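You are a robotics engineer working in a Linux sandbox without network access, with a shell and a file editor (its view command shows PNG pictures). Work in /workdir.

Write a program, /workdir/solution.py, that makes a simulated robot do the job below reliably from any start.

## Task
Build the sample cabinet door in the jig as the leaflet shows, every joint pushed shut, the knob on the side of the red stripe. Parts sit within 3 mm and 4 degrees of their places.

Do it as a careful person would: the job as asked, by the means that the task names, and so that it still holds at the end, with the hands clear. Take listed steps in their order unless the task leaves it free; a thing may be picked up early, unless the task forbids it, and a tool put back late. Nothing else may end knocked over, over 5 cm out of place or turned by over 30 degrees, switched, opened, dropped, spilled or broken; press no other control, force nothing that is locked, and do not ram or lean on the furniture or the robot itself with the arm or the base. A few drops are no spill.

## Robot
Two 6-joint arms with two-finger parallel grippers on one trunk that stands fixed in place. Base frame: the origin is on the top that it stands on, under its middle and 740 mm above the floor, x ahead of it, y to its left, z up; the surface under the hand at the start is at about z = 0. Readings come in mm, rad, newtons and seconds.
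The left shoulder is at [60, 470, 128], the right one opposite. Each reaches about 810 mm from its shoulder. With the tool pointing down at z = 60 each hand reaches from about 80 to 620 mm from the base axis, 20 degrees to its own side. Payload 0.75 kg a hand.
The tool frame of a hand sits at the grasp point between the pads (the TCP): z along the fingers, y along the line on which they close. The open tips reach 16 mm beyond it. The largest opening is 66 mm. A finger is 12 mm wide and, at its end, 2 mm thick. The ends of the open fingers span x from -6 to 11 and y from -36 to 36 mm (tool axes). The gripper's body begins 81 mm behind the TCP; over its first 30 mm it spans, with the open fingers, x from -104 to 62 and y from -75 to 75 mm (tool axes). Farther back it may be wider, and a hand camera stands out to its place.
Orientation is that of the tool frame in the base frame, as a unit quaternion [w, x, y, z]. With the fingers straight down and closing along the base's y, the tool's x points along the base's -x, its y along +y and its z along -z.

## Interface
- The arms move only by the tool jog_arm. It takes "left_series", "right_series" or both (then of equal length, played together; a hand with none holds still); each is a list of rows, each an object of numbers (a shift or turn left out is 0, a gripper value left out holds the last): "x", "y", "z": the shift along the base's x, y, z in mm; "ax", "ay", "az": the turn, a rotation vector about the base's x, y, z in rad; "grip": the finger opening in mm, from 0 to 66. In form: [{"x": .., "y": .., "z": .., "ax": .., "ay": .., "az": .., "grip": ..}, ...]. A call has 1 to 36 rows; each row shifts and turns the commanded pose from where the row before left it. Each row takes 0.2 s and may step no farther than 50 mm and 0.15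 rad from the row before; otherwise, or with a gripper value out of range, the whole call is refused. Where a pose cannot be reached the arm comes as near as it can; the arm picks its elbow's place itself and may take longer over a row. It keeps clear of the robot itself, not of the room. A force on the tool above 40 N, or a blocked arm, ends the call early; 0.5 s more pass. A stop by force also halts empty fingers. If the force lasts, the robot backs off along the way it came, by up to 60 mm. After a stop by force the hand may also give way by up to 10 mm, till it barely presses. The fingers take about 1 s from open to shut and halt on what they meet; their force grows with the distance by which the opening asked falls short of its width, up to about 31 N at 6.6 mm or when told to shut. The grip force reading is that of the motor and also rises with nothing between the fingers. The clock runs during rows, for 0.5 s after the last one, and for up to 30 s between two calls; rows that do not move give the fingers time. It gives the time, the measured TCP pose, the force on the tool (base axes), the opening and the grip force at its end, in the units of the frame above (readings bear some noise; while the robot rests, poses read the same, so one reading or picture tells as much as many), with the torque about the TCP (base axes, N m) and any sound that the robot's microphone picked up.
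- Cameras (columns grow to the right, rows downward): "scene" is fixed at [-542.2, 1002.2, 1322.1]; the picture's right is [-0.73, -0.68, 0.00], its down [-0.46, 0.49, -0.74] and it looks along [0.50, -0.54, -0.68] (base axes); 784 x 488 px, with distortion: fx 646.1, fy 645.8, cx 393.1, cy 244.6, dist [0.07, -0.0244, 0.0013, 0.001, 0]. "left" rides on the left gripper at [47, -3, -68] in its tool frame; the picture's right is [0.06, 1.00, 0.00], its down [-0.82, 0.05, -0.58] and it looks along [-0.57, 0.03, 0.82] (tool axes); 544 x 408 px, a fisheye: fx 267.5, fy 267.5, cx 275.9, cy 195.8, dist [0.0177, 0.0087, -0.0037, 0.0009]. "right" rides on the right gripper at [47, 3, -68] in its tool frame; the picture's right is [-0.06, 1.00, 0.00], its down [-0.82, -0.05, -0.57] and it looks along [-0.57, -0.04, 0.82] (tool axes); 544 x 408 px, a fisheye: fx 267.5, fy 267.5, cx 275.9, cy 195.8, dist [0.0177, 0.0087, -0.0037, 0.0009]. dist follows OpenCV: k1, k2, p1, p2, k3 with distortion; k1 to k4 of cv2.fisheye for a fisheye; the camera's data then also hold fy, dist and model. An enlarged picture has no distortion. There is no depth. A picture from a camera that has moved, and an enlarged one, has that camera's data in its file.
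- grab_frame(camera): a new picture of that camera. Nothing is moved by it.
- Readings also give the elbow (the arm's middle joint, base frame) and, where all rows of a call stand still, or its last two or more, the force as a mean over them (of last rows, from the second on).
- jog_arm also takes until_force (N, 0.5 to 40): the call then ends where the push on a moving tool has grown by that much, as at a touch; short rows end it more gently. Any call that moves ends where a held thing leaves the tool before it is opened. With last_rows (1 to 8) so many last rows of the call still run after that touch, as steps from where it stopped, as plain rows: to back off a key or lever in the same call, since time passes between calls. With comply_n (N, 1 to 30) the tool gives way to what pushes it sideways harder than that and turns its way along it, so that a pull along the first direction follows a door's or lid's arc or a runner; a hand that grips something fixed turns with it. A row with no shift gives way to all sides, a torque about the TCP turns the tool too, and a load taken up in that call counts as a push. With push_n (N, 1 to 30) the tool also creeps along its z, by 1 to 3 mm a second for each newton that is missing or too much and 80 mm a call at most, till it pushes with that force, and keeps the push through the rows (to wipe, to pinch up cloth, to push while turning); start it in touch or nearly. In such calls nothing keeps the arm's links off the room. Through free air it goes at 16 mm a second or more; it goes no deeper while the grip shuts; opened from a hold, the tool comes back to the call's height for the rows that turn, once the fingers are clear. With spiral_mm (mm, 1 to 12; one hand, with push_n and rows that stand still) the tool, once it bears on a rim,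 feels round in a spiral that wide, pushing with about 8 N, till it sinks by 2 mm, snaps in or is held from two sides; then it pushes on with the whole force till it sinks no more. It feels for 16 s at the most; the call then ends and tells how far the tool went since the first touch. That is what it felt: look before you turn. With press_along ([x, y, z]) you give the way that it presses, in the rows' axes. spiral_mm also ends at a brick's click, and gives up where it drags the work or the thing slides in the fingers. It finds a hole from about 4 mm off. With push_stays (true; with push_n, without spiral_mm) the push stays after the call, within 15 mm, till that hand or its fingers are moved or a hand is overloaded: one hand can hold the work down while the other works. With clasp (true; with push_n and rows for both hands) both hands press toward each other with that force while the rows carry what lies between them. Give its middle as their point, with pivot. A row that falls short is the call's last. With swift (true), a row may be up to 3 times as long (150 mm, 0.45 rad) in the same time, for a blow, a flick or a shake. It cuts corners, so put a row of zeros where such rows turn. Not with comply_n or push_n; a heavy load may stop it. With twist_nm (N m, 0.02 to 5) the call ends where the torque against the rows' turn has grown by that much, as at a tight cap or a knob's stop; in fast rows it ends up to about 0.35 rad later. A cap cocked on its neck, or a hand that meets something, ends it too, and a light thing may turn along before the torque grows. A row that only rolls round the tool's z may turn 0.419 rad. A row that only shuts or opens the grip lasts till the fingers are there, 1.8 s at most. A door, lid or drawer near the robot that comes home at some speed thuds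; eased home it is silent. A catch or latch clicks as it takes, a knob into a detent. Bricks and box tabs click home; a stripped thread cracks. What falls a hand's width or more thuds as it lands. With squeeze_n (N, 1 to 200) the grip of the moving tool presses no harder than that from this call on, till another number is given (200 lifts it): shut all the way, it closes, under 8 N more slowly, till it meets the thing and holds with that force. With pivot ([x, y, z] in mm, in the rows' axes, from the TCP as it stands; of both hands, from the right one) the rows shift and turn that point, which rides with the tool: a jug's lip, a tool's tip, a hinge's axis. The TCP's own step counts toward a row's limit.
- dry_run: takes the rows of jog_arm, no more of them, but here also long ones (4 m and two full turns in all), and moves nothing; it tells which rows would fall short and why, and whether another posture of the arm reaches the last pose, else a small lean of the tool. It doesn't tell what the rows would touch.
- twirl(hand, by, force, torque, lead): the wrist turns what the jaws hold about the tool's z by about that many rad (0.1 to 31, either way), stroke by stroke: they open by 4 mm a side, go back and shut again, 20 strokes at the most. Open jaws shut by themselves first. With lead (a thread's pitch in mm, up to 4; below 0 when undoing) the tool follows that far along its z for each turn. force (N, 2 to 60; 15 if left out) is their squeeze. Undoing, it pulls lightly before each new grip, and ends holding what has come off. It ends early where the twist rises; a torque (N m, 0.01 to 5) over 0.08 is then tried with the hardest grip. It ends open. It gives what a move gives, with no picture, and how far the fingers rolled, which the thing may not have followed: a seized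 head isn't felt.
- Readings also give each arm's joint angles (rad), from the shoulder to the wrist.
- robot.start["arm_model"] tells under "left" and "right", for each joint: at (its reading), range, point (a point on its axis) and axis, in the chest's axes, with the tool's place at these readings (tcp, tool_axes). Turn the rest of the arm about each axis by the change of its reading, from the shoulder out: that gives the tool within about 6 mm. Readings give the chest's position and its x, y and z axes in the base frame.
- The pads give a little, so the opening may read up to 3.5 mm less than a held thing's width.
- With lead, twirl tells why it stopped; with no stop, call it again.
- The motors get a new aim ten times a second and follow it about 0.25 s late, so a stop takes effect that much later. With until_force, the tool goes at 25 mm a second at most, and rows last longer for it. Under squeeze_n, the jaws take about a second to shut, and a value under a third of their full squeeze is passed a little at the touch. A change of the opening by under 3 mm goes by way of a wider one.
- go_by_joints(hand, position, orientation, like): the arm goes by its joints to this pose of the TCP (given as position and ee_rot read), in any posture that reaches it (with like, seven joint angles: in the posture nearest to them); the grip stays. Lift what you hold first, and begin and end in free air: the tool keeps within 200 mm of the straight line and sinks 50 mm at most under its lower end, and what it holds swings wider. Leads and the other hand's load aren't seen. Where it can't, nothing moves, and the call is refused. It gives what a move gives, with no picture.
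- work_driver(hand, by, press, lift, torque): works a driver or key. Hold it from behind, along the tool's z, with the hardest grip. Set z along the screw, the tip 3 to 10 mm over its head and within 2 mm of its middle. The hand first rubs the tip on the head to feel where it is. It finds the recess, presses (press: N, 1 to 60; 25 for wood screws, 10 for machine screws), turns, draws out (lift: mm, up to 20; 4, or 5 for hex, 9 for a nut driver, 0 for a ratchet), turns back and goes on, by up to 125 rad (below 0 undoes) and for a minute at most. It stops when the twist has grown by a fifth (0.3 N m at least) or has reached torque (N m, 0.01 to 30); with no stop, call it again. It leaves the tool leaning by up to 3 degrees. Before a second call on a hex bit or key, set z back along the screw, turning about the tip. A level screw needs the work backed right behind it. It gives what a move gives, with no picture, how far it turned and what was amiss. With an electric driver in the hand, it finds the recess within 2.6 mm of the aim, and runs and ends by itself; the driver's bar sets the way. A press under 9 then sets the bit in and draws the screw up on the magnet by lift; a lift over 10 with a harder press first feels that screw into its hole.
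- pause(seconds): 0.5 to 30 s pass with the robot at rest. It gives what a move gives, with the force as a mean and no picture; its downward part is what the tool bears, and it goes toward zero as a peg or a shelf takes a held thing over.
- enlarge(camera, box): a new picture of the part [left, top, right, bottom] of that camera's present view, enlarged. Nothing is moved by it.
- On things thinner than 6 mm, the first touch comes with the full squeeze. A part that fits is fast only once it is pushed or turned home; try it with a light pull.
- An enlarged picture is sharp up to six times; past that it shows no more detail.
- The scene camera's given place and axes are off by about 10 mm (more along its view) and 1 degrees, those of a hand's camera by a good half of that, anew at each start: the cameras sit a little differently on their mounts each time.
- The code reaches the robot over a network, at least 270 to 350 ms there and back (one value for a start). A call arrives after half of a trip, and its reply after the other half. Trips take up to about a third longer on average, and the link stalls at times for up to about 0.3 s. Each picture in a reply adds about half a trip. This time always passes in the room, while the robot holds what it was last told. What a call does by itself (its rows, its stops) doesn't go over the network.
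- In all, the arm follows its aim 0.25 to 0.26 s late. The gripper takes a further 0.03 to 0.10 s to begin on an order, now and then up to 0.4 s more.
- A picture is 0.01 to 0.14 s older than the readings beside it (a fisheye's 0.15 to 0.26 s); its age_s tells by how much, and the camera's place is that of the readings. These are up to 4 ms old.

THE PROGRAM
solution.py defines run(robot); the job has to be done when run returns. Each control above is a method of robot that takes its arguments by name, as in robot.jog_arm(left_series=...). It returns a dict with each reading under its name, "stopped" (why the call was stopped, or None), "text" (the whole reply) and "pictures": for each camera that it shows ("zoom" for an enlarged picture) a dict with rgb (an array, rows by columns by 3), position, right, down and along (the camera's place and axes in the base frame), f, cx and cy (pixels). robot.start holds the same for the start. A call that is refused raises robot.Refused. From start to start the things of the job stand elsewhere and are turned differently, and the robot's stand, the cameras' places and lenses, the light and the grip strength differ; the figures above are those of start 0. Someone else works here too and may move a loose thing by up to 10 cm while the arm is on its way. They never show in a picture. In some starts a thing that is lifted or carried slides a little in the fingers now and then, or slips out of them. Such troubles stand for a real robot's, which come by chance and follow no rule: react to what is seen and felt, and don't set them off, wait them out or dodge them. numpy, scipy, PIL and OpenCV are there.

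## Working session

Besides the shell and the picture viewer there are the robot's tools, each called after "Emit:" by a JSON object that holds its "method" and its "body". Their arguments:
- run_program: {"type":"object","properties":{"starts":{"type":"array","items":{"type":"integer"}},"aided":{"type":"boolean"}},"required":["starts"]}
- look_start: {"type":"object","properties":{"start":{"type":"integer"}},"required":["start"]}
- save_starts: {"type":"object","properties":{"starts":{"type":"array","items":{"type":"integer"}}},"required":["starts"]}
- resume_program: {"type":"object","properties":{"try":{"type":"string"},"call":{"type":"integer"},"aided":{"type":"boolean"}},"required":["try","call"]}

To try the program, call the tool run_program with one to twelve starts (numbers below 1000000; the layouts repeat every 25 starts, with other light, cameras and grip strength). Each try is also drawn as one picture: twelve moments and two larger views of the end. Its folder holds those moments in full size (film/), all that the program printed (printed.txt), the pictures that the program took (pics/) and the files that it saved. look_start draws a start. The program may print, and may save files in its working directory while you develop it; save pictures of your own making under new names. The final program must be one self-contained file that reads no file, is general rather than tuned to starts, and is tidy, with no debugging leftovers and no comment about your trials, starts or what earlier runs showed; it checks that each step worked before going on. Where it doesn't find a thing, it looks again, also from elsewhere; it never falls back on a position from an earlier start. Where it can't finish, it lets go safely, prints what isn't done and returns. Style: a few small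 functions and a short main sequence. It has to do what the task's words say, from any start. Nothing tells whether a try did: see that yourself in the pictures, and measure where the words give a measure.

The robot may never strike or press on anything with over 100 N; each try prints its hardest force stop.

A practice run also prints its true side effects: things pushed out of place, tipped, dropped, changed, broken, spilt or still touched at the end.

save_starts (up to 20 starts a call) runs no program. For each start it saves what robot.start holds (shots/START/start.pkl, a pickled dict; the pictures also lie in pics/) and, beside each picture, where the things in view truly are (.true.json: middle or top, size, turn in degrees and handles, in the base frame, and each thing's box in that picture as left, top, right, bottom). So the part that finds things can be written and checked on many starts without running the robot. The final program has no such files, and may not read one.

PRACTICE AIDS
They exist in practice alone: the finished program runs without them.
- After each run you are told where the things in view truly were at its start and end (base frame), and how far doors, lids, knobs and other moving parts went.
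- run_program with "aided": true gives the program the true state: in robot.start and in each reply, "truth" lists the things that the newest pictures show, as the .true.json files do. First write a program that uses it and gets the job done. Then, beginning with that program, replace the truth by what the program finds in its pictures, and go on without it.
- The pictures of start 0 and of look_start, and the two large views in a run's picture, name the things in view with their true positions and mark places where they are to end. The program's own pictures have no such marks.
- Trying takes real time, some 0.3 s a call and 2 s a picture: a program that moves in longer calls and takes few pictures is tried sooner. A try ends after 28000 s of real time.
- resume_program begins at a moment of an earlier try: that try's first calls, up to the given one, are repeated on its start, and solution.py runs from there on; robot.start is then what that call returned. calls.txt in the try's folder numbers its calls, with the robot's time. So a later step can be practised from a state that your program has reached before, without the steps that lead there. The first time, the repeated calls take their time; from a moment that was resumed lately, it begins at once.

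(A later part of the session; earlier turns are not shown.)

```bash
cd /workdir && cat src/h_cell.py src/i_survey.py
```

```text
# ---------------------------------------------------------------- moving and looking

HOME = {"left": np.array([-0.3, -0.6, 1.7, 0, 1.5, 0]), "right": np.array([0.3, -0.6, 1.7, 0, 1.5, 0])}
OPEN = 66
UP = np.array([0.0, 0.0, 1.0])
ABOVE_FINGERS = turn(X, -0.36)


def bearing(azimuth, elevation):
    return (turn(Z, azimuth) @ turn(Y, -elevation))[..., :3, X]


def lens_pixels(lens, local):
    """Where points in a hand camera's axes lie in its whole picture."""
    aside = norm(local[..., :2], axis=-1, keepdims=True) + 1e-9
    return [lens["cx"], lens["cy"]] + lens["f"] * np.arctan2(aside, local[..., 2:]) * local[..., :2] / aside


def blocked(balls, eye, points):
    """Whether a ball lies between the eye and each point."""
    ways, middles = points - eye, balls[:, :3] - eye
    shares = np.clip(ways @ middles.T / (ways * ways).sum(1, keepdims=True), 0, 1)
    return (norm(shares[..., None] * ways[:, None] - middles, axis=2) < balls[:, 3]).any(1)


class Cell:
    """The two arms, and what is known to stand on the table."""

    def __init__(self, robot):
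        self.robot = robot
        self.arms = left, right = [Arm(robot, side) for side in SIDES]
        left.other, right.other = right, left
        self.unseen = Body("unseen", UNSEEN, shift(y=800))
        self.bodies = []

    def free(self):
        return [arm for arm in self.arms if not arm.load]

    def gaps(self, arm, q, opening=None, ignored=(), alone=False):
        """Least gap between an arm, with its load, and all else, for each row of joint angles."""
        planes = np.vstack([b.planes for b in [ROOM, self.unseen] + self.bodies
                            if b is not arm.load and b not in ignored])
        other, gaps = STAND_BALLS[:1] if alone else arm.other.balls(), []
        for some in np.array_split(q, 1 + len(q) // 60):
            balls, own = arm.balls(some, opening), np.inf
            if arm.load and arm.load not in ignored:
                load = arm.load_balls(some)
                balls, own = np.concatenate([balls, load], 1), gap_to_balls(load, arm.links(some))
            gaps.append(np.minimum.reduce(np.broadcast_arrays(
                own, gap_to_solids(balls, planes), gap_to_balls(balls, other),
                gap_to_balls(balls[:, len(UPPER_ARM_BALLS):], STAND_BALLS))))
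        return np.concatenate(gaps)

    def route(self, arm, goal):
        """Waypoints of a free way to joint angles `goal`, or None."""
        ends = np.array([arm.q, goal])
        at_start, at_goal = self.gaps(arm, ends)
        for stray in np.linspace(0, 1, 250):
            vias = np.clip(ends + stray * RANDOM.normal([0, -0.6, 0, 0, 0, 0], 0.8, (2, 6)), JOINT_LOW, JOINT_HIGH)
            way = [arm.q, *vias[:2 * (stray > 0)], goal]
            path = np.vstack([np.linspace(a, b, 2 + int(abs(b - a).max() / 0.05)) for a, b in zip(way, way[1:])])
            need = np.minimum(30, np.minimum(at_start - 2 + 40 * abs(path - arm.q).max(1),
                                             at_goal - 2 + 40 * abs(path - goal).max(1)))
            if all((self.gaps(arm, path[k::4]) > need[k::4]).all() for k in (1, 3, 0, 2) if k < len(path)):
                return way[1:]
        return None

    def go(self, arm, goal):
        """Take an arm to joint angles, round whatever is in the way."""
        way = self.route(arm, goal)
        if way is None:
            raise Failed("no free way for the %s arm" % arm.side)
        stopped = arm.sweep(way)
        if stopped:
            raise Failed("the %s arm was stopped on its way: %s" % (arm.side, stopped))

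    def home(self, arm):
        if abs(arm.q - HOME[arm.side]).max() > 0.1:
            self.go(arm, HOME[arm.side])

    def picture(self, arm, box):
        return View(arm, self.robot.enlarge(camera=arm.side, box=[int(b) for b in box])["pictures"]["zoom"])

    def snap(self, arm, points, rim=14):
        """A picture, from where the arm stands, enlarged to these points."""
        size = np.array(arm.lens["rgb"].shape[1::-1])
        pixels = np.clip(lens_pixels(arm.lens, carry(inv(arm.tool() @ arm.eye), points)), 0, size)
        side = np.clip(np.ptp(pixels, axis=0).max() + 2 * rim, 96, size.min()) // 1
        corner = np.clip((pixels.min(0) + pixels.max(0) - side) / 2, 0, size - side) // 1
        return self.picture(arm, np.r_[corner, corner + side])

    def viewpoints(self, arm, points, way, distance, roll=None):
        """Joint angles from which the arm's camera sees the points, best first, and their costs.

        `way` is the direction, from the points, in which the camera had best stand.
        """
        azimuth, elevation, reach = grid(np.arange(0, 2 * PI, PI / 12), np.radians([12, 24, 36, 48, 60, 72, 84]),
                                         distance * np.array([0.8, 1, 1.3]))
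        places = shift(*points.mean(0)) @ turn(Z, azimuth) @ turn(Y, PI / 2 - elevation) @ shift(z=reach)
        solids = np.vstack([b.planes for b in [ROOM] + self.bodies])
        others = np.vstack([arm.other.balls(), STAND_BALLS])
        covered = np.array([hidden(solids, eye, points) | blocked(others, eye, points) for eye in places[:, :3, 3]])
        cameras = places[:, None] @ turn(X, PI) @ turn(Z, np.arange(0, 2 * PI, PI / 8)) @ ABOVE_FINGERS
        q = arm.solve(cameras @ inv(arm.eye))
        place, spin = np.nonzero(joint_margin(q) > 0.05)
        q, local = q[place, spin], carry(inv(cameras[place, spin]), points)
        column, row = np.moveaxis(lens_pixels(arm.lens, local), -1, 0)
        missed = covered[place] | (row < 8) | (row > 400) | (abs(column - 272) > np.where(row < 150, 200, row / 3))
        cost = (np.arccos(np.clip(bearing(azimuth, elevation) @ unit(way), -1, 1)) + abs(reach / distance - 1))[place]
        cost += 3 * missed.mean(1) + (0.04 * abs(q - arm.q).sum(1) if roll is None else 0.2 * abs(q[:, 5] - roll))
        for some in np.array_split(np.argsort(cost), 1 + len(cost) // 100):
            for k in some[self.gaps(arm, q[some]) > 28]:
                yield q[k], cost[k]

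    def face(self, arms, points, way, distance, roll=None):
        """Bring the camera of the best suited of these arms to see the points. Returns that arm."""
        offers = [(cost, q, arm) for arm in arms
                  for q, cost in itertools.islice(self.viewpoints(arm, points, way, distance, roll), 4)]
        for _, q, arm in sorted(offers, key=lambda offer: offer[0]):
            if self.route(arm, q) is not None:
                self.go(arm, q)
                return arm
        raise Failed("no place to look from")

    def look(self, points, way, distance):
        """A picture of the points, by a free hand."""
        return self.snap(self.face(self.free(), points, way, distance), points)


# ---------------------------------------------------------------- getting to know the table

# Where each camera looks first: x, y, azimuth and elevation in degrees, distance, roll of the wrist.
SURVEY = {
    "left": [(310, 40, 100, 60, 420, 1.5), (310, 60, 160, 60, 380, -1.3), (310, 60, 50, 60, 380, 0),
             (450, 200, 150, 70, 400, 2.5), (450, 480, 170, 70, 400, 0), (220, 560, 0, 80, 380, -2.5),
             (100, 230, 30, 75, 380, -1), (130, 50, 60, 70, 400, 0.5)],
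    "right": [(310, 20, -100, 60, 420, -1.5), (310, 0, -150, 60, 380, 1.3), (310, 0, -60, 60, 380, 0),
              (430, -150, -150, 70, 400, -2.5), (330, -330, 180, 70, 400, 0), (330, -300, 90, 72, 420, -1),
              (280, -370, -60, 72, 400, 1), (150, -150, -45, 70, 400, 2.5)]}
WIDE, FINGER_BOX = (95, 0, 455, 360), (130, 40, 420, 330)
FLIPS = [np.eye(4), turn(Z, PI), turn(X, PI), turn(Y, PI)]
REAL = 0.47     # least agreement of a body that is really there


def find_eye(cell, arm):
    """Measure how the camera sits behind the fingers."""
    views, pairs = [], []
    for opening in (20, OPEN):
        arm.grip(opening)
        views.append(cell.picture(arm, FINGER_BOX))
        views[-1].pose, views[-1].free = arm.eye, views[-1].bare
        pairs += [(views[-1], Body("finger", f.shape, inv(arm.tool()) @ f.pose)) for f in arm.fingers()]
    fit(pairs, [loose(views, arm.eye, 7, 0.008)], attempts=8)
    arm.eye = views[0].pose


def survey(cell):
    """Look over the table with both hands and calibrate the arms. Returns the views."""
    views = []
    for arm in cell.arms:
        cell.home(arm)
    for arm in cell.arms:
        for k, (x, y, azimuth, elevation, distance, roll) in enumerate(SURVEY[arm.side]):
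            cell.face([arm], np.array([[x, y, 20.0]]), bearing(*np.radians([azimuth, elevation])), distance, roll)
            if k == 0:
                find_eye(cell, arm)
            views.append(cell.picture(arm, WIDE))
        cell.home(arm)
    cell.bodies.append(find_leaflet(calibrate(cell.arms, views), views))
    return views


def search(cell, name, shape, views, near=(310, 100), radius=800):
    """Find one more body in the views, adding looks from elsewhere till it shows clearly."""
    for attempt in range(6):
        body, share = find(shape, views, cell.bodies, near, radius)
        if share > REAL:
            body.name = name
            cell.bodies.append(body)
            return body
        spot = body.pose[:3, 3] if attempt % 2 == 0 else [*near + RANDOM.normal(0, radius / 4, 2), 20]
        for azimuth in RANDOM.uniform(0, PI) + np.array([0, 2.2]):
            views.append(cell.picture(cell.face(cell.free(), np.array([spot]), bearing(azimuth, 1.2), 340), WIDE))
    raise Failed("the %s is not to be seen" % name)


def level(cell, views):
    """Set the height of the arms so that the things found stand on z = 0."""
    sunk = np.median([body.corners[:, Z].min() for body in cell.bodies])
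    for arm in cell.arms:
        arm.error[8] -= sunk
    for thing in views + cell.bodies[1:]:
        thing.pose = shift(z=-sunk) @ thing.pose


def side_look(cell, body, points, side, rise):
    """A close picture of some points of a body, from a side given in its axes."""
    way = body.pose[:3, :3] @ side
    view = cell.look(carry(body.pose, points), unit(way + rise * UP), 220)
    fit([(view, body)], [loose([view], body.pose, 2, 0.008)], cell.bodies)
    return view


def face_stripe(cell, jig, views):
    """Turn the jig's frame so that the red stripe is on its -y side."""
    for side in (1, -1, 1, -1):
        if abs(redness(jig, 1, views, cell.bodies) - redness(jig, -1, views, cell.bodies)) > 0.25:
            break
        views = views + [side_look(cell, jig, box(90, [26.3 * side], [26]), [0, side, 0], RANDOM.uniform(0.8, 1.6))]
    jig.pose = jig.pose @ FLIPS[int(redness(jig, 1, views, cell.bodies) > redness(jig, -1, views, cell.bodies))]


def orient_stile(cell, stile):
    """Tell which stile this is and how it lies."""
    views = [side_look(cell, stile, box((105 * end, 150 * end), 30, 20), [end, 0, 0], 6) for end in (1, -1)]
    pose, knobs, grooves = stile.pose, [], []
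    for flip in FLIPS:
        stile.pose = pose @ flip
        knobs.append(knobbed(stile, views, cell.bodies))
        grooves.append(grooved(stile, UP, 20, 135, views, cell.bodies) - grooved(stile, -UP, 20, 135, views, cell.bodies))
    print("stile", np.round(knobs, 2), np.round(grooves, 2))
    if max(grooves) > 0.5 and pose[Z, Z] * (1 if np.argmax(grooves) < 2 else -1) > 0:
        stile.name, stile.shape, stile.pose = "plain stile", PLAIN_STILE, pose @ FLIPS[np.argmax(grooves)]
    else:
        stile.name, stile.shape, stile.pose = "knob stile", KNOB_STILE, pose @ FLIPS[np.argmax(knobs)]


def groove_signs(cell, rail):
    """How clearly each narrow face of a rail, +x and -x, shows a groove."""
    sides = [np.array([sign, 0.0, 0.0]) for sign in (1, -1)]
    views = [side_look(cell, rail, box([20 * side[X]], 9.5, 60), side, 0.8) for side in sides
             if rail.pose[Z, :3] @ side > -0.7]
    return [grooved(rail, side, 20, 50, views, cell.bodies) for side in sides]


def name_rails(cell, rails):
    """Tell the middle rail from the end rails, and turn the end rails' frames so that the groove is on +x."""
    signs = np.array([groove_signs(cell, rail) for rail in rails])
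    print("rails", signs.round(2).tolist())
    for k, (rail, (plus, minus)) in enumerate(zip(rails, signs)):
        rail.name = "middle rail" if k == signs.min(1).argmax() else "end rail"
        rail.pose = rail.pose @ FLIPS[int(minus > plus)]


def take_stock(cell):
    """Find everything on the table. Returns the jig and the parts."""
    views = survey(cell)
    jig = search(cell, "jig", JIG, views)
    stiles = [search(cell, "stile", STILE, views) for _ in range(2)]
    rails = [search(cell, "rail", RAIL, views) for _ in range(3)]
    level(cell, views)
    x, y = jig.pose[:2, 3]
    panels = [search(cell, "panel", PANEL, views, (x, y - 290), 220) for _ in range(2)]
    search(cell, "rail holder", RAIL_HOLDER, views, (x, y + 290), 160)
    feet = np.mean([carry(panel.pose, [0, 0, -66.5])[:2] for panel in panels], 0)
    yaw = np.arctan2(panels[0].pose[Y, X], panels[0].pose[X, X])
    cell.bodies.append(Body("panel holder", PANEL_HOLDER, shift(*feet) @ turn(Z, yaw)))
    cell.unseen.pose = shift(y=y - 470)
    face_stripe(cell, jig, views)
    for stile in stiles:
        orient_stile(cell, stile)
    name_rails(cell, rails)
    return jig, stiles + rails + panels
```

```bash
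cd /workdir && cat src/j_plan.py src/k_skills.py dev/harn.py dev/lib.py dev/show.py mk.sh mont.py
```

```text
# ---------------------------------------------------------------- choosing grips

CONTACT = np.array([4.6, 0, 9])     # middle of the pads' touch, in the tool's frame
SPARE = 10                          # how much wider than a part the fingers open round it
BACK = shift(z=-75)                 # from a grip back to where its approach begins
NEVER = 1000.0
ACROSS = {X: turn(Z, PI / 2), Y: np.eye(4), Z: turn(X, PI / 2)}
# For each shape: the part's axis along which the fingers close, the width, and the spots to grip.
STILE_GRIPS = [(Y, 19, box([-50, -25, 0, 25, 50], [0], [-6, 6])), (Z, 40, box([-40, 0, 40], [0], [0]))]
GRIPS = {
    PLAIN_STILE: STILE_GRIPS, KNOB_STILE: STILE_GRIPS,
    RAIL: [(Y, 19, box([0], [0], [-46, -15, 15, 46])), (X, 40, box([0], [0], [-50, -25, 0, 25, 50])),
           (X, 24, box([0], [0], 70))],
    PANEL: [(Y, 6, box([-30, 0, 30], [0], [-48, 0, 48]))]}


@functools.cache
def catalogue(shape):
    """The tool's poses in a part, and the widths, of all grips that leave the part room in the hand."""
    poses, widths = [], []
    for axis, width, spots in GRIPS[shape]:
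        spot, angle, roll = grid(range(len(spots)), np.arange(0, 2 * PI, PI / 12), (0, PI))
        G = shift(*spots[spot].T) @ ACROSS[axis] @ turn(Y, angle) @ turn(Z, roll) @ shift(*-CONTACT)
        G = G[gap_to_solids(carry_balls(G, hand_balls(width + SPARE)), shape.planes) > 3.5]
        poses, widths = poses + list(G), widths + [width] * len(G)
    return np.array(poses), np.array(widths)


def lever(grasps):
    """Where grips touch a part, seen from its middle."""
    return carry(grasps, CONTACT[None])[..., 0, :]


@functools.cache
def meeting_poses(count):
    """Poses in the air between the arms in which a part might change hands."""
    poses = shift(*RANDOM.uniform([200, -110, 280], [400, 110, 430], (count, 3)).T)
    poses[:, :3, :3] = Rotation.from_quat(RANDOM.normal(size=(count, 4))).as_matrix()
    return poses


def exchange_costs(side, held, offered):
    """Cost of passing a part from each grip `held` on this side to each grip `offered` to the other hand."""
    reach, hands = [], []
    for hand, (grasps, widths) in zip(sorted(SIDES, key=lambda s: s != side), (held, offered)):
        reach.append(np.float32([joint_margin(inverse(hand, meeting_poses(700) @ G)) > 0.25 for G in grasps]))
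        hands.append(np.float32([carry_balls(G, hand_balls(w + SPARE)) for G, w in zip(grasps, widths)]))
    gaps = np.array([gap_to_balls(hands[1], balls) for balls in hands[0]])
    chances = reach[0] @ reach[1].T
    costs = 2 + np.maximum(0, 20 - gaps) / 8 + 3 / (chances + 1) + norm(lever(offered[0]), axis=1) / 100
    return np.where((gaps > 7) & (chances > 1), costs, NEVER)


@functools.cache
def exchange_table(shape):
    return exchange_costs("left", catalogue(shape), catalogue(shape))


def visit_costs(cell, arm, part, pose, lift, grasps, widths):
    """Cost of having the hand at each grip of a part at this pose, coming or going with or without it."""
    T = pose @ grasps
    q = arm.solve(np.array([T, T @ shift(z=-25), T @ BACK, shift(z=lift) @ T]))
    margin, costs = joint_margin(q).min(0), np.full(len(T), NEVER)
    for width in set(widths):
        k = np.flatnonzero((margin > 0.04) & (widths == width) & (T[:, Z, Z] < -0.45))
        if len(k):
            openings = (width + SPARE, width + SPARE, OPEN, width)
            gap = np.min([cell.gaps(arm, a[k], opening, [part], True) + slack
                          for a, opening, slack in zip(q, openings, (0, -2, -12, -12))], 0)
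            costs[k] = np.where(gap > 0.5, 3 / (np.maximum(gap, 0) + 1) + 0.06 / margin[k], NEVER)
    return costs


def pick_costs(cell, arm, part):
    grasps, widths = catalogue(part.shape)
    upright = -(part.pose @ grasps)[:, Z, Z]
    sideways = norm(np.cross(lever(grasps), part.pose[Z, :3]), axis=1)
    return visit_costs(cell, arm, part, part.pose, LIFT, grasps, widths) + 2 * (1 - upright) + sideways / 50


def place_costs(cell, arm, part, joint, grasps, widths):
    """Cost of putting a part into its joint with each grip."""
    upright = -(joint.pose @ grasps)[:, Z, Z]
    sideways = norm(np.cross(lever(grasps), joint.pose[Z, :3]), axis=1)
    return (visit_costs(cell, arm, part, joint.pose @ shift(z=joint.let_go), joint.entry + HOVER, grasps, widths)
            + 6 * (1 - upright) + sideways / 12)


def costs_to_go(cell, part, joints):
    """For each arm and grip, the least cost of getting the part into one of the joints from there."""
    left, right = cell.arms
    final = {arm: np.min([place_costs(cell, arm, part, joint, *catalogue(part.shape)) for joint in joints], 0)
             for arm in cell.arms}
    table, costs = {left: exchange_table(part.shape), right: exchange_table(part.shape).T}, final
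    for _ in range(2):
        costs = {arm: np.minimum(final[arm], (table[arm] + costs[arm.other]).min(1)) for arm in cell.arms}
    return costs


# A place for a part: its pose there, the heights above that at which it first meets the others and at
# which it may be let go.
Joint = namedtuple("Joint", "pose entry let_go")
LIFT, HOVER = 70, 30


# ---------------------------------------------------------------- handling parts

class Lost(Failed):
    """A part is not where it was thought to be."""


def note(*words):
    print(*words)


def sight(cell, arm, part, mm, rad):
    """Measure a part with this arm's camera. Returns how far it was from where it was thought to be."""
    before, view = part.corners, cell.snap(arm, part.corners, 25)
    share = agreement(refit(part, [view], cell.bodies, mm, rad, 3)[0])
    note("  sight", part.name, round(share, 2), round(norm(part.corners - before, axis=1).max(), 1))
    if share < REAL:
        raise Lost("the %s is not where it was" % part.name)
    if arm.other.load is part:
        arm.other.hold(part)
    return norm(part.corners - before, axis=1).max()


def close_on(cell, arm, part, grasp, width):
    """Approach a part, steering by the hand's camera, and grip it."""
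    cell.go(arm, arm.solve(part.pose @ grasp @ BACK))
    sight(cell, arm, part, 3, 0.04)
    arm.grip(width + SPARE)
    arm.reach(part.pose @ grasp @ BACK, 1.5)
    arm.reach(part.pose @ grasp, 1)
    arm.grip(0)
    note("  grip", arm.side, width, arm.opening, step_between(arm.tool(), part.pose @ grasp).round(2))
    if not width - 4.5 < arm.opening < width + 1.5:
        arm.grip(min(width + 2 * SPARE, OPEN))
        arm.slide(arm.tool() @ BACK)
        raise Lost("the fingers did not meet the %s" % part.name)
    arm.load, arm.grasp, arm.width = part, grasp, width


def let_go(arm):
    """Open the hand and draw it back."""
    arm.load = None
    arm.grip(arm.width + SPARE)
    arm.slide(arm.tool() @ BACK, 20)
    arm.grip(OPEN)


def pick(cell, part, joints):
    """Lift a part with the hand and grip that lead most easily to one of the joints."""
    togo = costs_to_go(cell, part, joints)
    costs = {arm: pick_costs(cell, arm, part) + togo[arm] for arm in cell.arms}
    arm = min(cell.arms, key=lambda arm: costs[arm].min())
    if costs[arm].min() >= NEVER:
        raise Failed("there is no room to grip the %s" % part.name)
    close_on(cell, arm, part, *[a[costs[arm].argmin()] for a in catalogue(part.shape)])
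    arm.reach(shift(z=LIFT) @ arm.tool(), 9)
    return arm


def meeting(cell, giver, grasp, width):
    """The best pose of the giver's part for the other hand to take it with this grip, or None."""
    taker, poses = giver.other, meeting_poses(6000)
    q = np.array([arm.solve(poses @ G @ back) for arm, G in ((giver, giver.grasp), (taker, grasp))
                  for back in (np.eye(4), BACK)])
    ease = np.minimum(joint_margin(q).min(0), 0.4)
    travel = abs(q[0] - giver.q).sum(1) + abs(q[3] - taker.q).sum(1)
    for k in np.argsort(0.02 * travel - ease)[:min(60, (ease > 0.1).sum())]:
        gaps = [cell.gaps(giver, q[:2, k]).min(), cell.gaps(taker, q[2:, k], OPEN, [giver.load], True).min(),
                gap_to_balls(giver.links(q[:2, k]), taker.balls(q[2:, k])).min(),
                gap_to_balls(giver.balls(q[:2, k]), taker.links(q[2:, k])).min(),
                gap_to_balls(taker.links(q[2:, k]), giver.load_balls(q[0, k])).min()]
        if min(gaps) > 25:
            return poses[k]
    return None


def hand_over(cell, giver, togo):
    """Pass the part to the other hand, with the grip that costs least from here on."""
    part, taker = giver.load, giver.other
    grasps, widths = catalogue(part.shape)
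    costs = exchange_costs(giver.side, (giver.grasp[None], [giver.width]), (grasps, widths))[0] + togo[taker]
    cell.home(taker)
    for k in np.argsort(costs)[:min(12, (costs < NEVER).sum())]:
        pose = meeting(cell, giver, grasps[k], widths[k])
        if pose is not None:
            cell.go(giver, giver.solve(pose @ giver.grasp))
            close_on(cell, taker, part, grasps[k], widths[k])
            let_go(giver)
            cell.home(giver)
            return taker
    raise Failed("the %s cannot change hands" % part.name)


def bring(cell, part, joints):
    """Get the part into a hand that can put it into one of the joints. Returns that arm and joint."""
    arm = next((arm for arm in cell.arms if arm.load is part), None) or pick(cell, part, joints)
    togo = costs_to_go(cell, part, joints)
    for _ in range(4):
        costs = [place_costs(cell, arm, part, joint, arm.grasp[None], np.array([arm.width]))[0] for joint in joints]
        passing = exchange_costs(arm.side, (arm.grasp[None], [arm.width]), catalogue(part.shape))[0] + togo[arm.other]
        if min(costs) < min(NEVER, passing.min() + 0.5):
            return arm, joints[np.argmin(costs)]
        arm = hand_over(cell, arm, togo)
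    raise Failed("no grip suits the %s" % part.name)


def measure(cell, arm, door, azimuths, mm, rad):
    """Measure the held part against the door, with its own hand's camera and the other's from these sides."""
    part, side = arm.load, SIDES[arm.other.side]
    points = np.vstack([part.corners, part.corners - 50 * UP])
    points = points[points[:, Z] < points[:, Z].min() + 160]
    own = cell.snap(arm, points)
    views = [cell.look(points, bearing(side * azimuth, 0.4), 250) if azimuth else cell.snap(arm.other, points)
             for azimuth in azimuths]
    pivot, before = shift(*points.mean(0)), part.pose
    slacks = [loose([view], pivot, 1.5, 0.005) for view in views]
    slacks += [loose([own, part], pivot, 1.5, 0.005), loose([part], arm.tool(), mm, rad)]
    found, _ = fit([(view, body) for view in views + [own] for body in door + [part]], slacks, cell.bodies)
    share = agreement([marks for marks in found if marks.body is part])
    note("  measure", round(share, 2), round(agreement(found), 2), (step_between(before, part.pose) * [1, 1, 1, 57, 57, 57]).round(1))
    arm.hold(part)


def insert(cell, arm, joint, door):
    part = arm.load
    cell.go(arm, arm.solve(shift(z=joint.entry + HOVER) @ joint.pose @ arm.grasp))
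    measure(cell, arm, door, [1.05], 3, 0.04)
    arm.reach(shift(z=joint.entry + 6) @ joint.pose @ arm.grasp)
    measure(cell, arm, door, [None, 2.6], 1, 0.01)
    arm.reach(shift(z=joint.entry + 3) @ joint.pose @ arm.grasp, 0.4)
    h = joint.entry + 3
    while h > joint.let_go - 14:
        h -= 3 if h < 26 or h > joint.entry - 26 else 15
        T = shift(z=h) @ joint.pose @ arm.grasp
        stopped = arm.follow([arm.solve(T)] * 2)
        r = LOG[-1][2]
        note("   h", h, stopped, (step_between(joint.pose, part.pose) * [1, 1, 1, 57, 57, 57]).round(1), r[arm.side + "_force"],
             ((arm.aim - arm.q) * 1000).round(), r.get("sound") or "")
        if stopped or part.pose[Z, 3] - joint.pose[Z, 3] - h > 12:
            break
    arm.aim = arm.aim
    arm.slide(shift(z=1) @ arm.tool())
    let_go(arm)
    view = cell.snap(arm.other, part.corners)
    pivot = shift(*part.pose[:3, 3])
    found, _ = fit([(view, body) for body in door + [part]], [loose([view], pivot, 1.5, 0.005), loose([part], pivot, 3, 0.03)], cell.bodies)
    note("  placed", (step_between(joint.pose, part.pose) * [1, 1, 1, 57, 57, 57]).round(1))
    part.pose = joint.pose
    for a in (arm.other, arm):
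        cell.home(a)


STEPS_OF_LEAFLET = [
    ("plain stile", [shift(z=28.5) @ flip for flip in FLIPS[:2]], 24, 8),
    *2 * [("end rail", [end @ shift(-130, 0, 108.5) @ flip for end in FLIPS[:2] for flip in FLIPS[::2]], 16, 0)],
    ("middle rail", [shift(z=108.5) @ flip for flip in FLIPS], 16, 0),
    *2 * [("panel", [shift(x, 0, 107) @ flip for x in (-65, 65) for flip in FLIPS], 144, 0)],
    ("knob stile", [shift(z=188.5)], 16, 0)]


def build(robot, count=7):
    cell = Cell(robot)
    jig, parts = take_stock(cell)
    door = [jig]
    for name, poses, entry, free in STEPS_OF_LEAFLET[:count]:
        part = next(part for part in parts if part.name == name and part not in door)
        joints = [Joint(jig.pose @ pose, entry, free) for pose in poses
                  if all(norm((jig.pose @ pose - done.pose)[:3, 3]) > 10 for done in door)]
        note(name, LOG[-1][2].get("time_s"))
        insert(cell, *bring(cell, part, joints), door)
        door.append(part)


import pickle, time, traceback, builtins, resource
cv2.setNumThreads(1)
np.set_printoptions(precision=2, suppress=True, linewidth=200)
LOG, FITS, VIEWS, OUT = [], [], {}, open('out.txt', 'w', buffering=1)
SHAPES = {v: k for k, v in list(globals().items()) if isinstance(v, Shape)}; SHAPES.update({f: 'FINGERS[%d]' % i for i, f in enumerate(FINGERS)})
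def print(*a, **k): builtins.print('[%d]' % (len(LOG) - 1), *a, file=OUT)
def strip(r): return dict(r, pictures={k: dict(p, rgb=None) for k, p in (r.get('pictures') or {}).items()})
class Rec:
    def __init__(s, robot): s.r = robot; s.start = robot.start; s.Refused = robot.Refused; LOG.append(('start', {}, strip(robot.start)))
    def __getattr__(s, n):
        def f(**k):
            out = getattr(s.r, n)(**k); LOG.append((n, k, strip(out)))
            if out.get('stopped'): print('STOP', out['stopped'])
            return out
        return f
_vi, _fit = View.__init__, fit
def vi(s, *a):
    _vi(s, *a); s.n = len(LOG) - 1; VIEWS[s.n] = dict(f=s.f, middle=s.middle, side=s.arm.side, free=cv2.imencode('.png', s.free)[1])
View.__init__ = vi
def fit(pairs, slacks, bodies=(), attempts=2):
    things = list(dict.fromkeys([t for p in pairs for t in p] + list(bodies))); ix = things.index; before = [t.pose for t in things]
    r = _fit(pairs, slacks, bodies, attempts)
    if len(pairs) < 14 or len(slacks) > 1: FITS.append(dict(call=len(LOG) - 1, things=[t.n if isinstance(t, View) else (t.name, SHAPES[t.shape]) for t in things], before=before, after=[t.pose for t in things],
        pairs=[(ix(v), ix(b)) for v, b in pairs], slacks=[([ix(m) for m in s.members if m in things], s.pivot, s.sigma) for s in slacks], attempts=attempts, share=agreement(r[0])))
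    return r
def guarded(job, robot):
    try: job(Rec(robot))
    except Exception as e: print(traceback.format_exc()); builtins.print(repr(e)[:100])
    finally:
        print('END sim', [r['time_s'] for n, k, r in LOG if 'time_s' in r][-1], 'cpu', round(time.process_time()), 'MB', resource.getrusage(0).ru_maxrss // 1024, 'pics', len(VIEWS))
        pickle.dump(LOG, open('log.pkl', 'wb')); pickle.dump((VIEWS, FITS), open('fits.pkl', 'wb'))
import pickle,time,sys,glob,json,os
sys.path.insert(0,'/workdir')
for f in sorted(glob.glob('/workdir/src/*.py')): exec(compile(open(f).read(),f,'exec'))
from mont import mont
np.set_printoptions(precision=2,suppress=True,linewidth=200)
def loadlog(run):
    d=glob.glob(f'/workdir/runs/{run}*')[0]; L=pickle.load(open(d+'/log.pkl','rb')); F=sorted(glob.glob(d+'/pics/*zoom.png')); i=0
    for n,k,r in L:
        if n=='enlarge' and i<len(F): r['pictures']['zoom']['file']=F[i]; i+=1
    return L
def rgb(p):
    if p['rgb'] is None: p['rgb']=np.ascontiguousarray(cv2.imread(p['file'])[:,:,::-1])
    return p
def draw(v,bodies,scale=2,occ=None):
    im=cv2.resize((v.rgb[:,:,::-1]*(0.75+0.25/255*v.free[...,None])).astype(np.uint8),None,fx=scale,fy=scale,interpolation=cv2.INTER_CUBIC)
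    sol=np.vstack([b.planes for b in occ or bodies])
    for b in bodies:
        m=Marks(v,b,sol)
        for p,s in zip(m.pixels,m.spans):
            a,c=((p-s*.5+.5)*scale-.5)*16,((p+s*.5+.5)*scale-.5)*16
            cv2.line(im,a.astype(int),c.astype(int),(0,255,0),1,cv2.LINE_AA,4)
    return im
class Fake:
    def __init__(s,L): s.start=L[0][2]
def replay(L,arms):
    """yields (arm, other arm, box, picture, truth) with readings set"""
    for n,k,r in L[1:]:
        if 'left_position' in r:
            for a in arms.values(): a.read(r)
        if n=='enlarge': yield arms[k['camera']],arms['left' if k['camera']=='right' else 'right'],k['box'],rgb(r['pictures']['zoom']),r.get('truth')
SURV=sorted(os.path.basename(d) for d in glob.glob('/workdir/runs/009*')+glob.glob('/workdir/runs/010*'))
def survey_views(run):
    L=loadlog(run); arms={h:Arm(Fake(L),h) for h in SIDES}; F={h:[] for h in SIDES}; arms['left'].other=arms['right']; arms['right'].other=arms['left']; V=[]; T={}
    for a,o,b,p,t in replay(L,arms):
        for x in t or []: T[(x['name'],round(x['centre'][0]/8),round(x['centre'][1]/8))]=x
        v=View(a,p)
        if b[0]==130:
            v.pose=a.eye; F[a.side]+=[(v,Body('f',f.shape,inv(a.tool())@f.pose)) for f in a.fingers()]
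            if len(F[a.side])==4:
                a.eye=pickle.load(open(f'/workdir/tmp/eye_{run}.pkl','rb'))[a.side]
        else:
            v.wide=b[0]==95; V.append(v)
    return arms,V,list(T.values())
def truth_bodies(T):
    B=[]
    for x in T:
        n=x['name']; P=shift(*x['centre'])@turn(Z,np.radians(x['yaw']))
        if n=='plain stile': B.append(Body(n,PLAIN_STILE,P))
        if n=='knob stile': B.append(Body(n,KNOB_STILE,P@shift(y=9.5)))
        if n.endswith('rail') and x['tilt']==90 and x['centre'][2]<12: P[2,3]=9.5; B.append(Body(n,RAIL,P@turn(X,PI/2)))
        if n=='rail holder': P[2,3]=0; B.append(Body(n,RAIL_HOLDER,P@turn(Z,PI/2)))
        if n=='panel holder': P[2,3]=0; B.append(Body(n,PANEL_HOLDER,P))
        if n=='door panel': B.append(Body(n,PANEL,P))
    return B
def calibrated(run):
    arms,V,T=survey_views(run); A=list(arms.values()); E,p=pickle.load(open(f'/workdir/tmp/cal_{run}.pkl','rb'))
    for a,e in zip(A,E): a.error=e
    for v in V: v.pose=v.arm.tool(v.q)@v.arm.eye
    return A,V,T,p
def nearest(T,b):
    c=[x for x in T if b.name.split()[-1] in x['name'].split()[-1] and (b.name in x['name'])]
    if not c: return None,999
    p=carry(b.pose,(b.shape.corners.min(0)+b.shape.corners.max(0))/2)
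    x=min(c,key=lambda x:norm(p-x['centre'])); return x,norm(p-x['centre'])
def sketch(bodies,hl=None,extra=(),title=''):
    im=np.full((720,1200,3),255,np.uint8); f=lambda p:np.int32(np.c_[650-p[:,1],680-p[:,0]])
    for b in sorted(bodies,key=lambda b:b.corners[:,2].max()):
        for s in b.shape.solids:
            h=cv2.convexHull(f(carry(b.pose,s))); cv2.fillConvexPoly(im,h,(150,150,255) if b is hl else (220,220,220)); cv2.polylines(im,[h],True,(0,0,0),1)
    for s in list(STAND_BALLS[[0,-1,-4]])+list(extra): cv2.circle(im,f(s[None])[0],int(s[3]),(255,0,0),1)
    cv2.putText(im,title,(10,40),0,1.2,(0,0,0),2)
    return im
def rundir(run): return sorted(glob.glob(f'/workdir/runs/{run}'))[-1]
def load_fits(run):
    d=rundir(run); VS,FS=pickle.load(open(d+'/fits.pkl','rb')); L=pickle.load(open(d+'/log.pkl','rb'))
    F=sorted(glob.glob(d+'/pics/*zoom.png')); N=[i for i,l in enumerate(L) if l[0]=='enlarge']
    for i,f in zip(N,F):
        if i in VS: VS[i]['file']=f
    return VS,FS,L
def revive(VS,F,when='after'):
    T=[]
    for t,P in zip(F['things'],F[when]):
        if isinstance(t,tuple): T.append(Body(t[0],eval(t[1]),P))
        else:
            v=View.__new__(View); d=VS[t]; v.f,v.middle,v.pose,v.n,v.side=d['f'],d['middle'],P,t,d['side']; v.free=cv2.imdecode(d['free'],0); v.rgb=np.ascontiguousarray(cv2.imread(d['file'])[:,:,::-1]); T.append(v)
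    return T,[(T[a],T[b]) for a,b in F['pairs']],[Slack([T[m] for m in ms],p,s) for ms,p,s in F['slacks']],[t for t in T if isinstance(t,Body)]
def label(im,s): cv2.putText(im,s,(4,16),0,.55,(0,255,255),1,cv2.LINE_AA); return im
# show.py RUN cols width call[r|b] ...   (r: raw, b: before)
exec(open('/workdir/dev/lib.py').read())
VS,FS,L=load_fits(sys.argv[1]); ims=[]; w=int(sys.argv[3])
for a in sys.argv[4:]:
    c=int(a.rstrip('rb')); Fs=[F for F in FS if F['call']==c]
    if not Fs: ims.append(label(cv2.imread(VS[c]['file']),a)); continue
    T,P,S,B=revive(VS,Fs[-1],'before' if a[-1]=='b' else 'after')
    for v in dict.fromkeys(v for v,b in P):
        ims.append(label(draw(v,[] if a[-1]=='r' else [b for u,b in P if u is v],w/544,B),f'{v.n} {v.side[0]}'))
mont(ims,int(sys.argv[2]),w)
#!/bin/bash
cd /workdir; cat "$@" > solution.py
import sys,cv2,numpy as np,os
def mont(ims, cols=2, w=None, out='/workdir/tmp/v.png', labels=None):
    ims=[cv2.imread(i) if isinstance(i,str) else i for i in ims]
    if w: ims=[cv2.resize(i,(w,int(i.shape[0]*w/i.shape[1])),interpolation=cv2.INTER_AREA if w<i.shape[1] else cv2.INTER_CUBIC) for i in ims]
    H=max(i.shape[0] for i in ims); W=max(i.shape[1] for i in ims)
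    rows=(len(ims)+cols-1)//cols
    o=np.zeros((rows*H,cols*W,3),np.uint8)
    for k,i in enumerate(ims):
        y,x=(k//cols)*H,(k%cols)*W
        o[y:y+i.shape[0],x:x+i.shape[1]]=i if i.ndim==3 else i[...,None]
        if labels: cv2.putText(o,str(labels[k]),(x+4,y+14),0,0.5,(0,255,255),1)
    cv2.imwrite(out,o)
if __name__=='__main__':
    cols=int(sys.argv[1]); w=int(sys.argv[2]) or None
    mont(sys.argv[3:],cols,w,labels=[os.path.basename(f) for f in sys.argv[3:]])
```

View /workdir/start0/pics/000_scene.png

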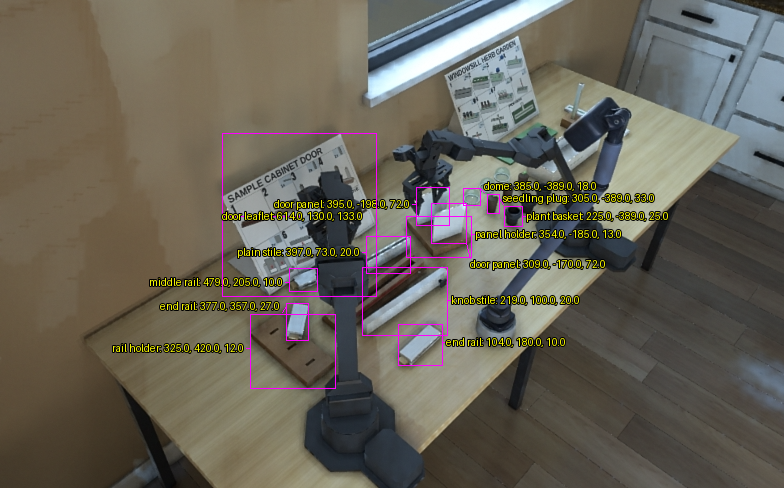

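```bash
cd /workdir && grep -v '   h ' runs/011_start13/out.txt | cut -c1-220 | head -70; echo ======; grep -v '   h ' runs/011_start22/out.txt | cut -c1-220 | head -70
```

```text
[48] stile [1.42 0.33 0.36 0.85] [-0. -0.  0.  0.]
[52] stile [-0.31 -0.39 -0.35 -0.28] [ 0.73  0.73 -0.73 -0.73]
[65] rails [[0.35, -0.09], [0.36, -0.05], [-0.12, 0.24]]
[65] plain stile None
[68]   sight plain stile 0.72 1.5
[77]   grip right 19 18.5 [-0.27  0.11  1.64  0.   -0.   -0.  ]
[82]   measure 0.71 0.64 [-0.3 -2.6  0.5 -0.5 -1.9  0. ]
[92]   measure 0.69 0.59 [ 1.7  0.  -1.  -0.2  0.9 -0.2]
[112]   placed [-1.7  0.5 11.6  2.9 -0.2 -0.6]
[114] end rail 288.9
[116]   sight end rail 0.67 2.6
[124]   grip right 40 39.1 [-0.76 -0.43  1.38 -0.    0.   -0.01]
[129]   sight end rail 0.61 4.0
[137]   grip left 19 18.2 [ 0.85  0.64 -0.74 -0.    0.    0.  ]
[146]   measure 0.66 0.48 [-0.7 -0.5  0.8  1.2 -0.3 -0.1]
[156]   measure 0.45 0.4 [-2.4 -0.9  1.4  1.8  1.3  0.1]
[165] STOP stopped in row 2 (left hand): the force on the tool passed its limit at 40 N (the readings are from after the stop); the commanded pose is now the measured one
[170]   placed [ 2.9  0.1 17.   1.1 -0.4 -0.8]
[172] end rail 402.3
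[174]   sight end rail 0.73 3.6
[185]   grip left 40 39.2 [-5.06  2.42  0.7   0.    0.01 -0.01]
[190]   sight end rail 0.59 7.2
[196]   grip right 19 18.2 [-0.2  -1.17 -0.72 -0.01 -0.    0.  ]
[204]   measure 0.67 0.55 [-0.2  1.1  3.2 -0.  -1.9 -0.3]
[214]   measure 0.59 0.48 [ 0.8 -0.8 -1.7 -0.   0.6  0.1]
[229]   placed [-2.2  2.1 14.5  1.3 -2.3  1.4]
[231] middle rail 510.6
[233]   sight middle rail 0.74 2.3
[243]   grip left 40 39.3 [-3.45  0.85 -0.19  0.    0.01 -0.  ]
[248]   sight middle rail 0.62 3.6
[257]   grip right 19 18.0 [ 0.41  0.05 -2.54  0.    0.    0.  ]
[265]   measure 0.69 0.45 [-0.7 -2.6 -2.1 -1.3  0.  -0.1]
[275]   measure 0.41 0.35 [-0.1  2.2 -0.7 -1.4  0.3 -0.4]
[287] STOP stopped in row 2 (right hand): the force on the tool passed its limit at 40 N (the readings are from after the stop); the commanded pose is now the measured one
[292]   placed [ 2.  -1.1 10.4  3.3  1.  -0.4]
[294] panel 620.8
[296]   sight panel 0.72 2.4
[308]   grip right 6 5.1 [-0.14 -1.02 -1.98 -0.    0.01 -0.  ]
[315]   measure 0.74 0.55 [-0.3  2.   0.8  1.5  0.1  0.2]
[324]   measure 0.75 0.54 [-0.7  1.6 -2.2 -0.5 -0.  -0.1]
[343]   placed [ -0.1  -5.6 131.1   1.3  -2.9  -1.8]
[346] panel 696.0
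[346] Traceback (most recent call last):
  File "solution.py", line 1335, in guarded
    try: job(Rec(robot))
         ~~~^^^^^^^^^^^^
  File "solution.py", line 1305, in build
    insert(cell, *bring(cell, part, joints), door)
                  ~~~~~^^^^^^^^^^^^^^^^^^^^
  File "solution.py", line 1231, in bring
    arm = next((arm for arm in cell.arms if arm.load is part), None) or pick(cell, part, joints)
                                                                        ~~~~^^^^^^^^^^^^^^^^^^^^
  File "solution.py", line 1190, in pick
    close_on(cell, arm, part, *[a[costs[arm].argmin()] for a in catalogue(part.shape)])
    ~~~~~~~~^^^^^^^^^^^^^^^^^^^^^^^^^^^^^^^^^^^^^^^^^^^^^^^^^^^^^^^^^^^^^^^^^^^^^^^^^^^
  File "solution.py", line 1161, in close_on
    cell.go(arm, arm.solve(part.pose @ grasp @ BACK))
    ~~~~~~~^^^^^^^^^^^^^^^^^^^^^^^^^^^^^^^^^^^^^^^^^^
  File "solution.py", line 838, in go
    raise Failed("no free way for the %s arm" % arm.side)
<run_path>.Failed: no free way for the right arm

[346] END sim 696.0 cpu 22 MB 378 pics 68
======
[51] stile [0.96 1.53 0.35 0.74] [-0. -0.  0.  0.]
[55] stile [-0.4  -0.55 -0.44 -0.36] [ 0.74  0.74 -0.74 -0.74]
[67] rails [[0.27, -0.11], [-0.12, -0.08], [-0.09, 0.79]]
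[67] plain stile None
[69]   sight plain stile 0.73 2.7
[80]   grip right 19 18.7 [-1.2  -0.39 -0.62 -0.    0.   -0.  ]
[85]   measure 0.7 0.64 [-1.  -2.4  0.4  0.4 -1.   0. ]
[95]   measure 0.67 0.6 [ 3.8 -2.2 -0.2 -0.4  1.2 -0.6]
[115]   placed [ 2.2  1.  15.7  3.2  0.2 -0.3]
[117] end rail 285.1
[119]   sight end rail 0.7 1.2
[125]   grip left 40 39.0 [ 0.43 -0.21  1.22  0.01  0.   -0.  ]
[129]   sight end rail 0.67 5.9
[139]   grip right 19 18.2 [-0.48  0.04 -0.25 -0.01 -0.   -0.  ]
[147]   measure 0.7 0.52 [-0.  -1.9  3.4 -1.7 -0.9 -0.7]
[157]   measure 0.59 0.51 [-0.5 -0.9 -1.9 -1.3  1.1  0.3]
[173]   placed [ 1.7 10.5 11.7  2.4 -1.   1.3]
[175] end rail 389.2
[177]   sight end rail 0.73 1.8
[183]   grip left 40 39.1 [-0.39 -0.43  1.81  0.    0.   -0.  ]
[188]   sight end rail 0.65 4.7
[197]   grip right 19 18.1 [-0.34 -0.12 -1.37 -0.   -0.    0.  ]
[206]   measure 0.66 0.43 [-0.6 -3.6 -4.3 -0.9  0.  -0.5]
[216]   measure 0.41 0.43 [-1.1 -1.4  0.8 -0.6 -1.   0.5]
[233]   placed [-1.   3.5  7.7 -0.2 -1.8 -1.1]
[235] middle rail 503.3
[237]   sight middle rail 0.71 1.0
[246]   grip left 40 39.1 [-0.13  0.82  0.46  0.    0.   -0.  ]
[250]   sight middle rail 0.68 4.6
[258]   grip right 19 18.2 [-0.51 -0.18 -1.19 -0.01  0.    0.  ]
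[266]   measure 0.66 0.4 [ 0.  -1.8 -2.5 -1.3  0.2  0.7]
[271] STOP stopped in row 1 (right hand): the force on the tool passed its limit at 40 N (the readings are from after the stop); the commanded pose is now the measured one
[277]   measure 0.38 0.4 [-0.   1.7 -0.5 -0.3 -0.1 -0.6]
[283] STOP stopped in row 2 (right hand): the force on the tool passed its limit at 40 N (the readings are from after the stop); the commanded pose is now the measured one
[288]   placed [-1.4 -0.  27.3  1.3  0.6  0.8]
[291] panel 616.1
[293]   sight panel 0.61 4.1
[300] STOP stopped in row 7 (right hand): the force on the tool passed its limit at 40 N (the readings are from after the stop); the commanded pose is now the measured one
[300] Traceback (most recent call last):
  File "solution.py", line 1335, in guarded
    try: job(Rec(robot))
         ~~~^^^^^^^^^^^^
  File "solution.py", line 1305, in build
    insert(cell, *bring(cell, part, joints), door)
                  ~~~~~^^^^^^^^^^^^^^^^^^^^
  File "solution.py", line 1231, in bring
    arm = next((arm for arm in cell.arms if arm.load is part), None) or pick(cell, part, joints)
                                                                        ~~~~^^^^^^^^^^^^^^^^^^^^
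  File "solution.py", line 1190, in pick
    close_on(cell, arm, part, *[a[costs[arm].argmin()] for a in catalogue(part.shape)])
    ~~~~~~~~^^^^^^^^^^^^^^^^^^^^^^^^^^^^^^^^^^^^^^^^^^^^^^^^^^^^^^^^^^^^^^^^^^^^^^^^^^^
  File "solution.py", line 1165, in close_on
    arm.reach(part.pose @ grasp, 1)
    ~~~~~~~~~^^^^^^^^^^^^^^^^^^^^^^
  File "solution.py", line 391, in reach
    raise Failed("the %s hand was stopped: %s" % (self.side, stopped))
<run_path>.Failed: the right hand was stopped: stopped in row 7 (right hand): the force on the tool passed its limit at 40 N (the readings are from after the stop); the commanded pose is now the measured one

[300] END sim 632.1 cpu 21 MB 378 pics 63
```

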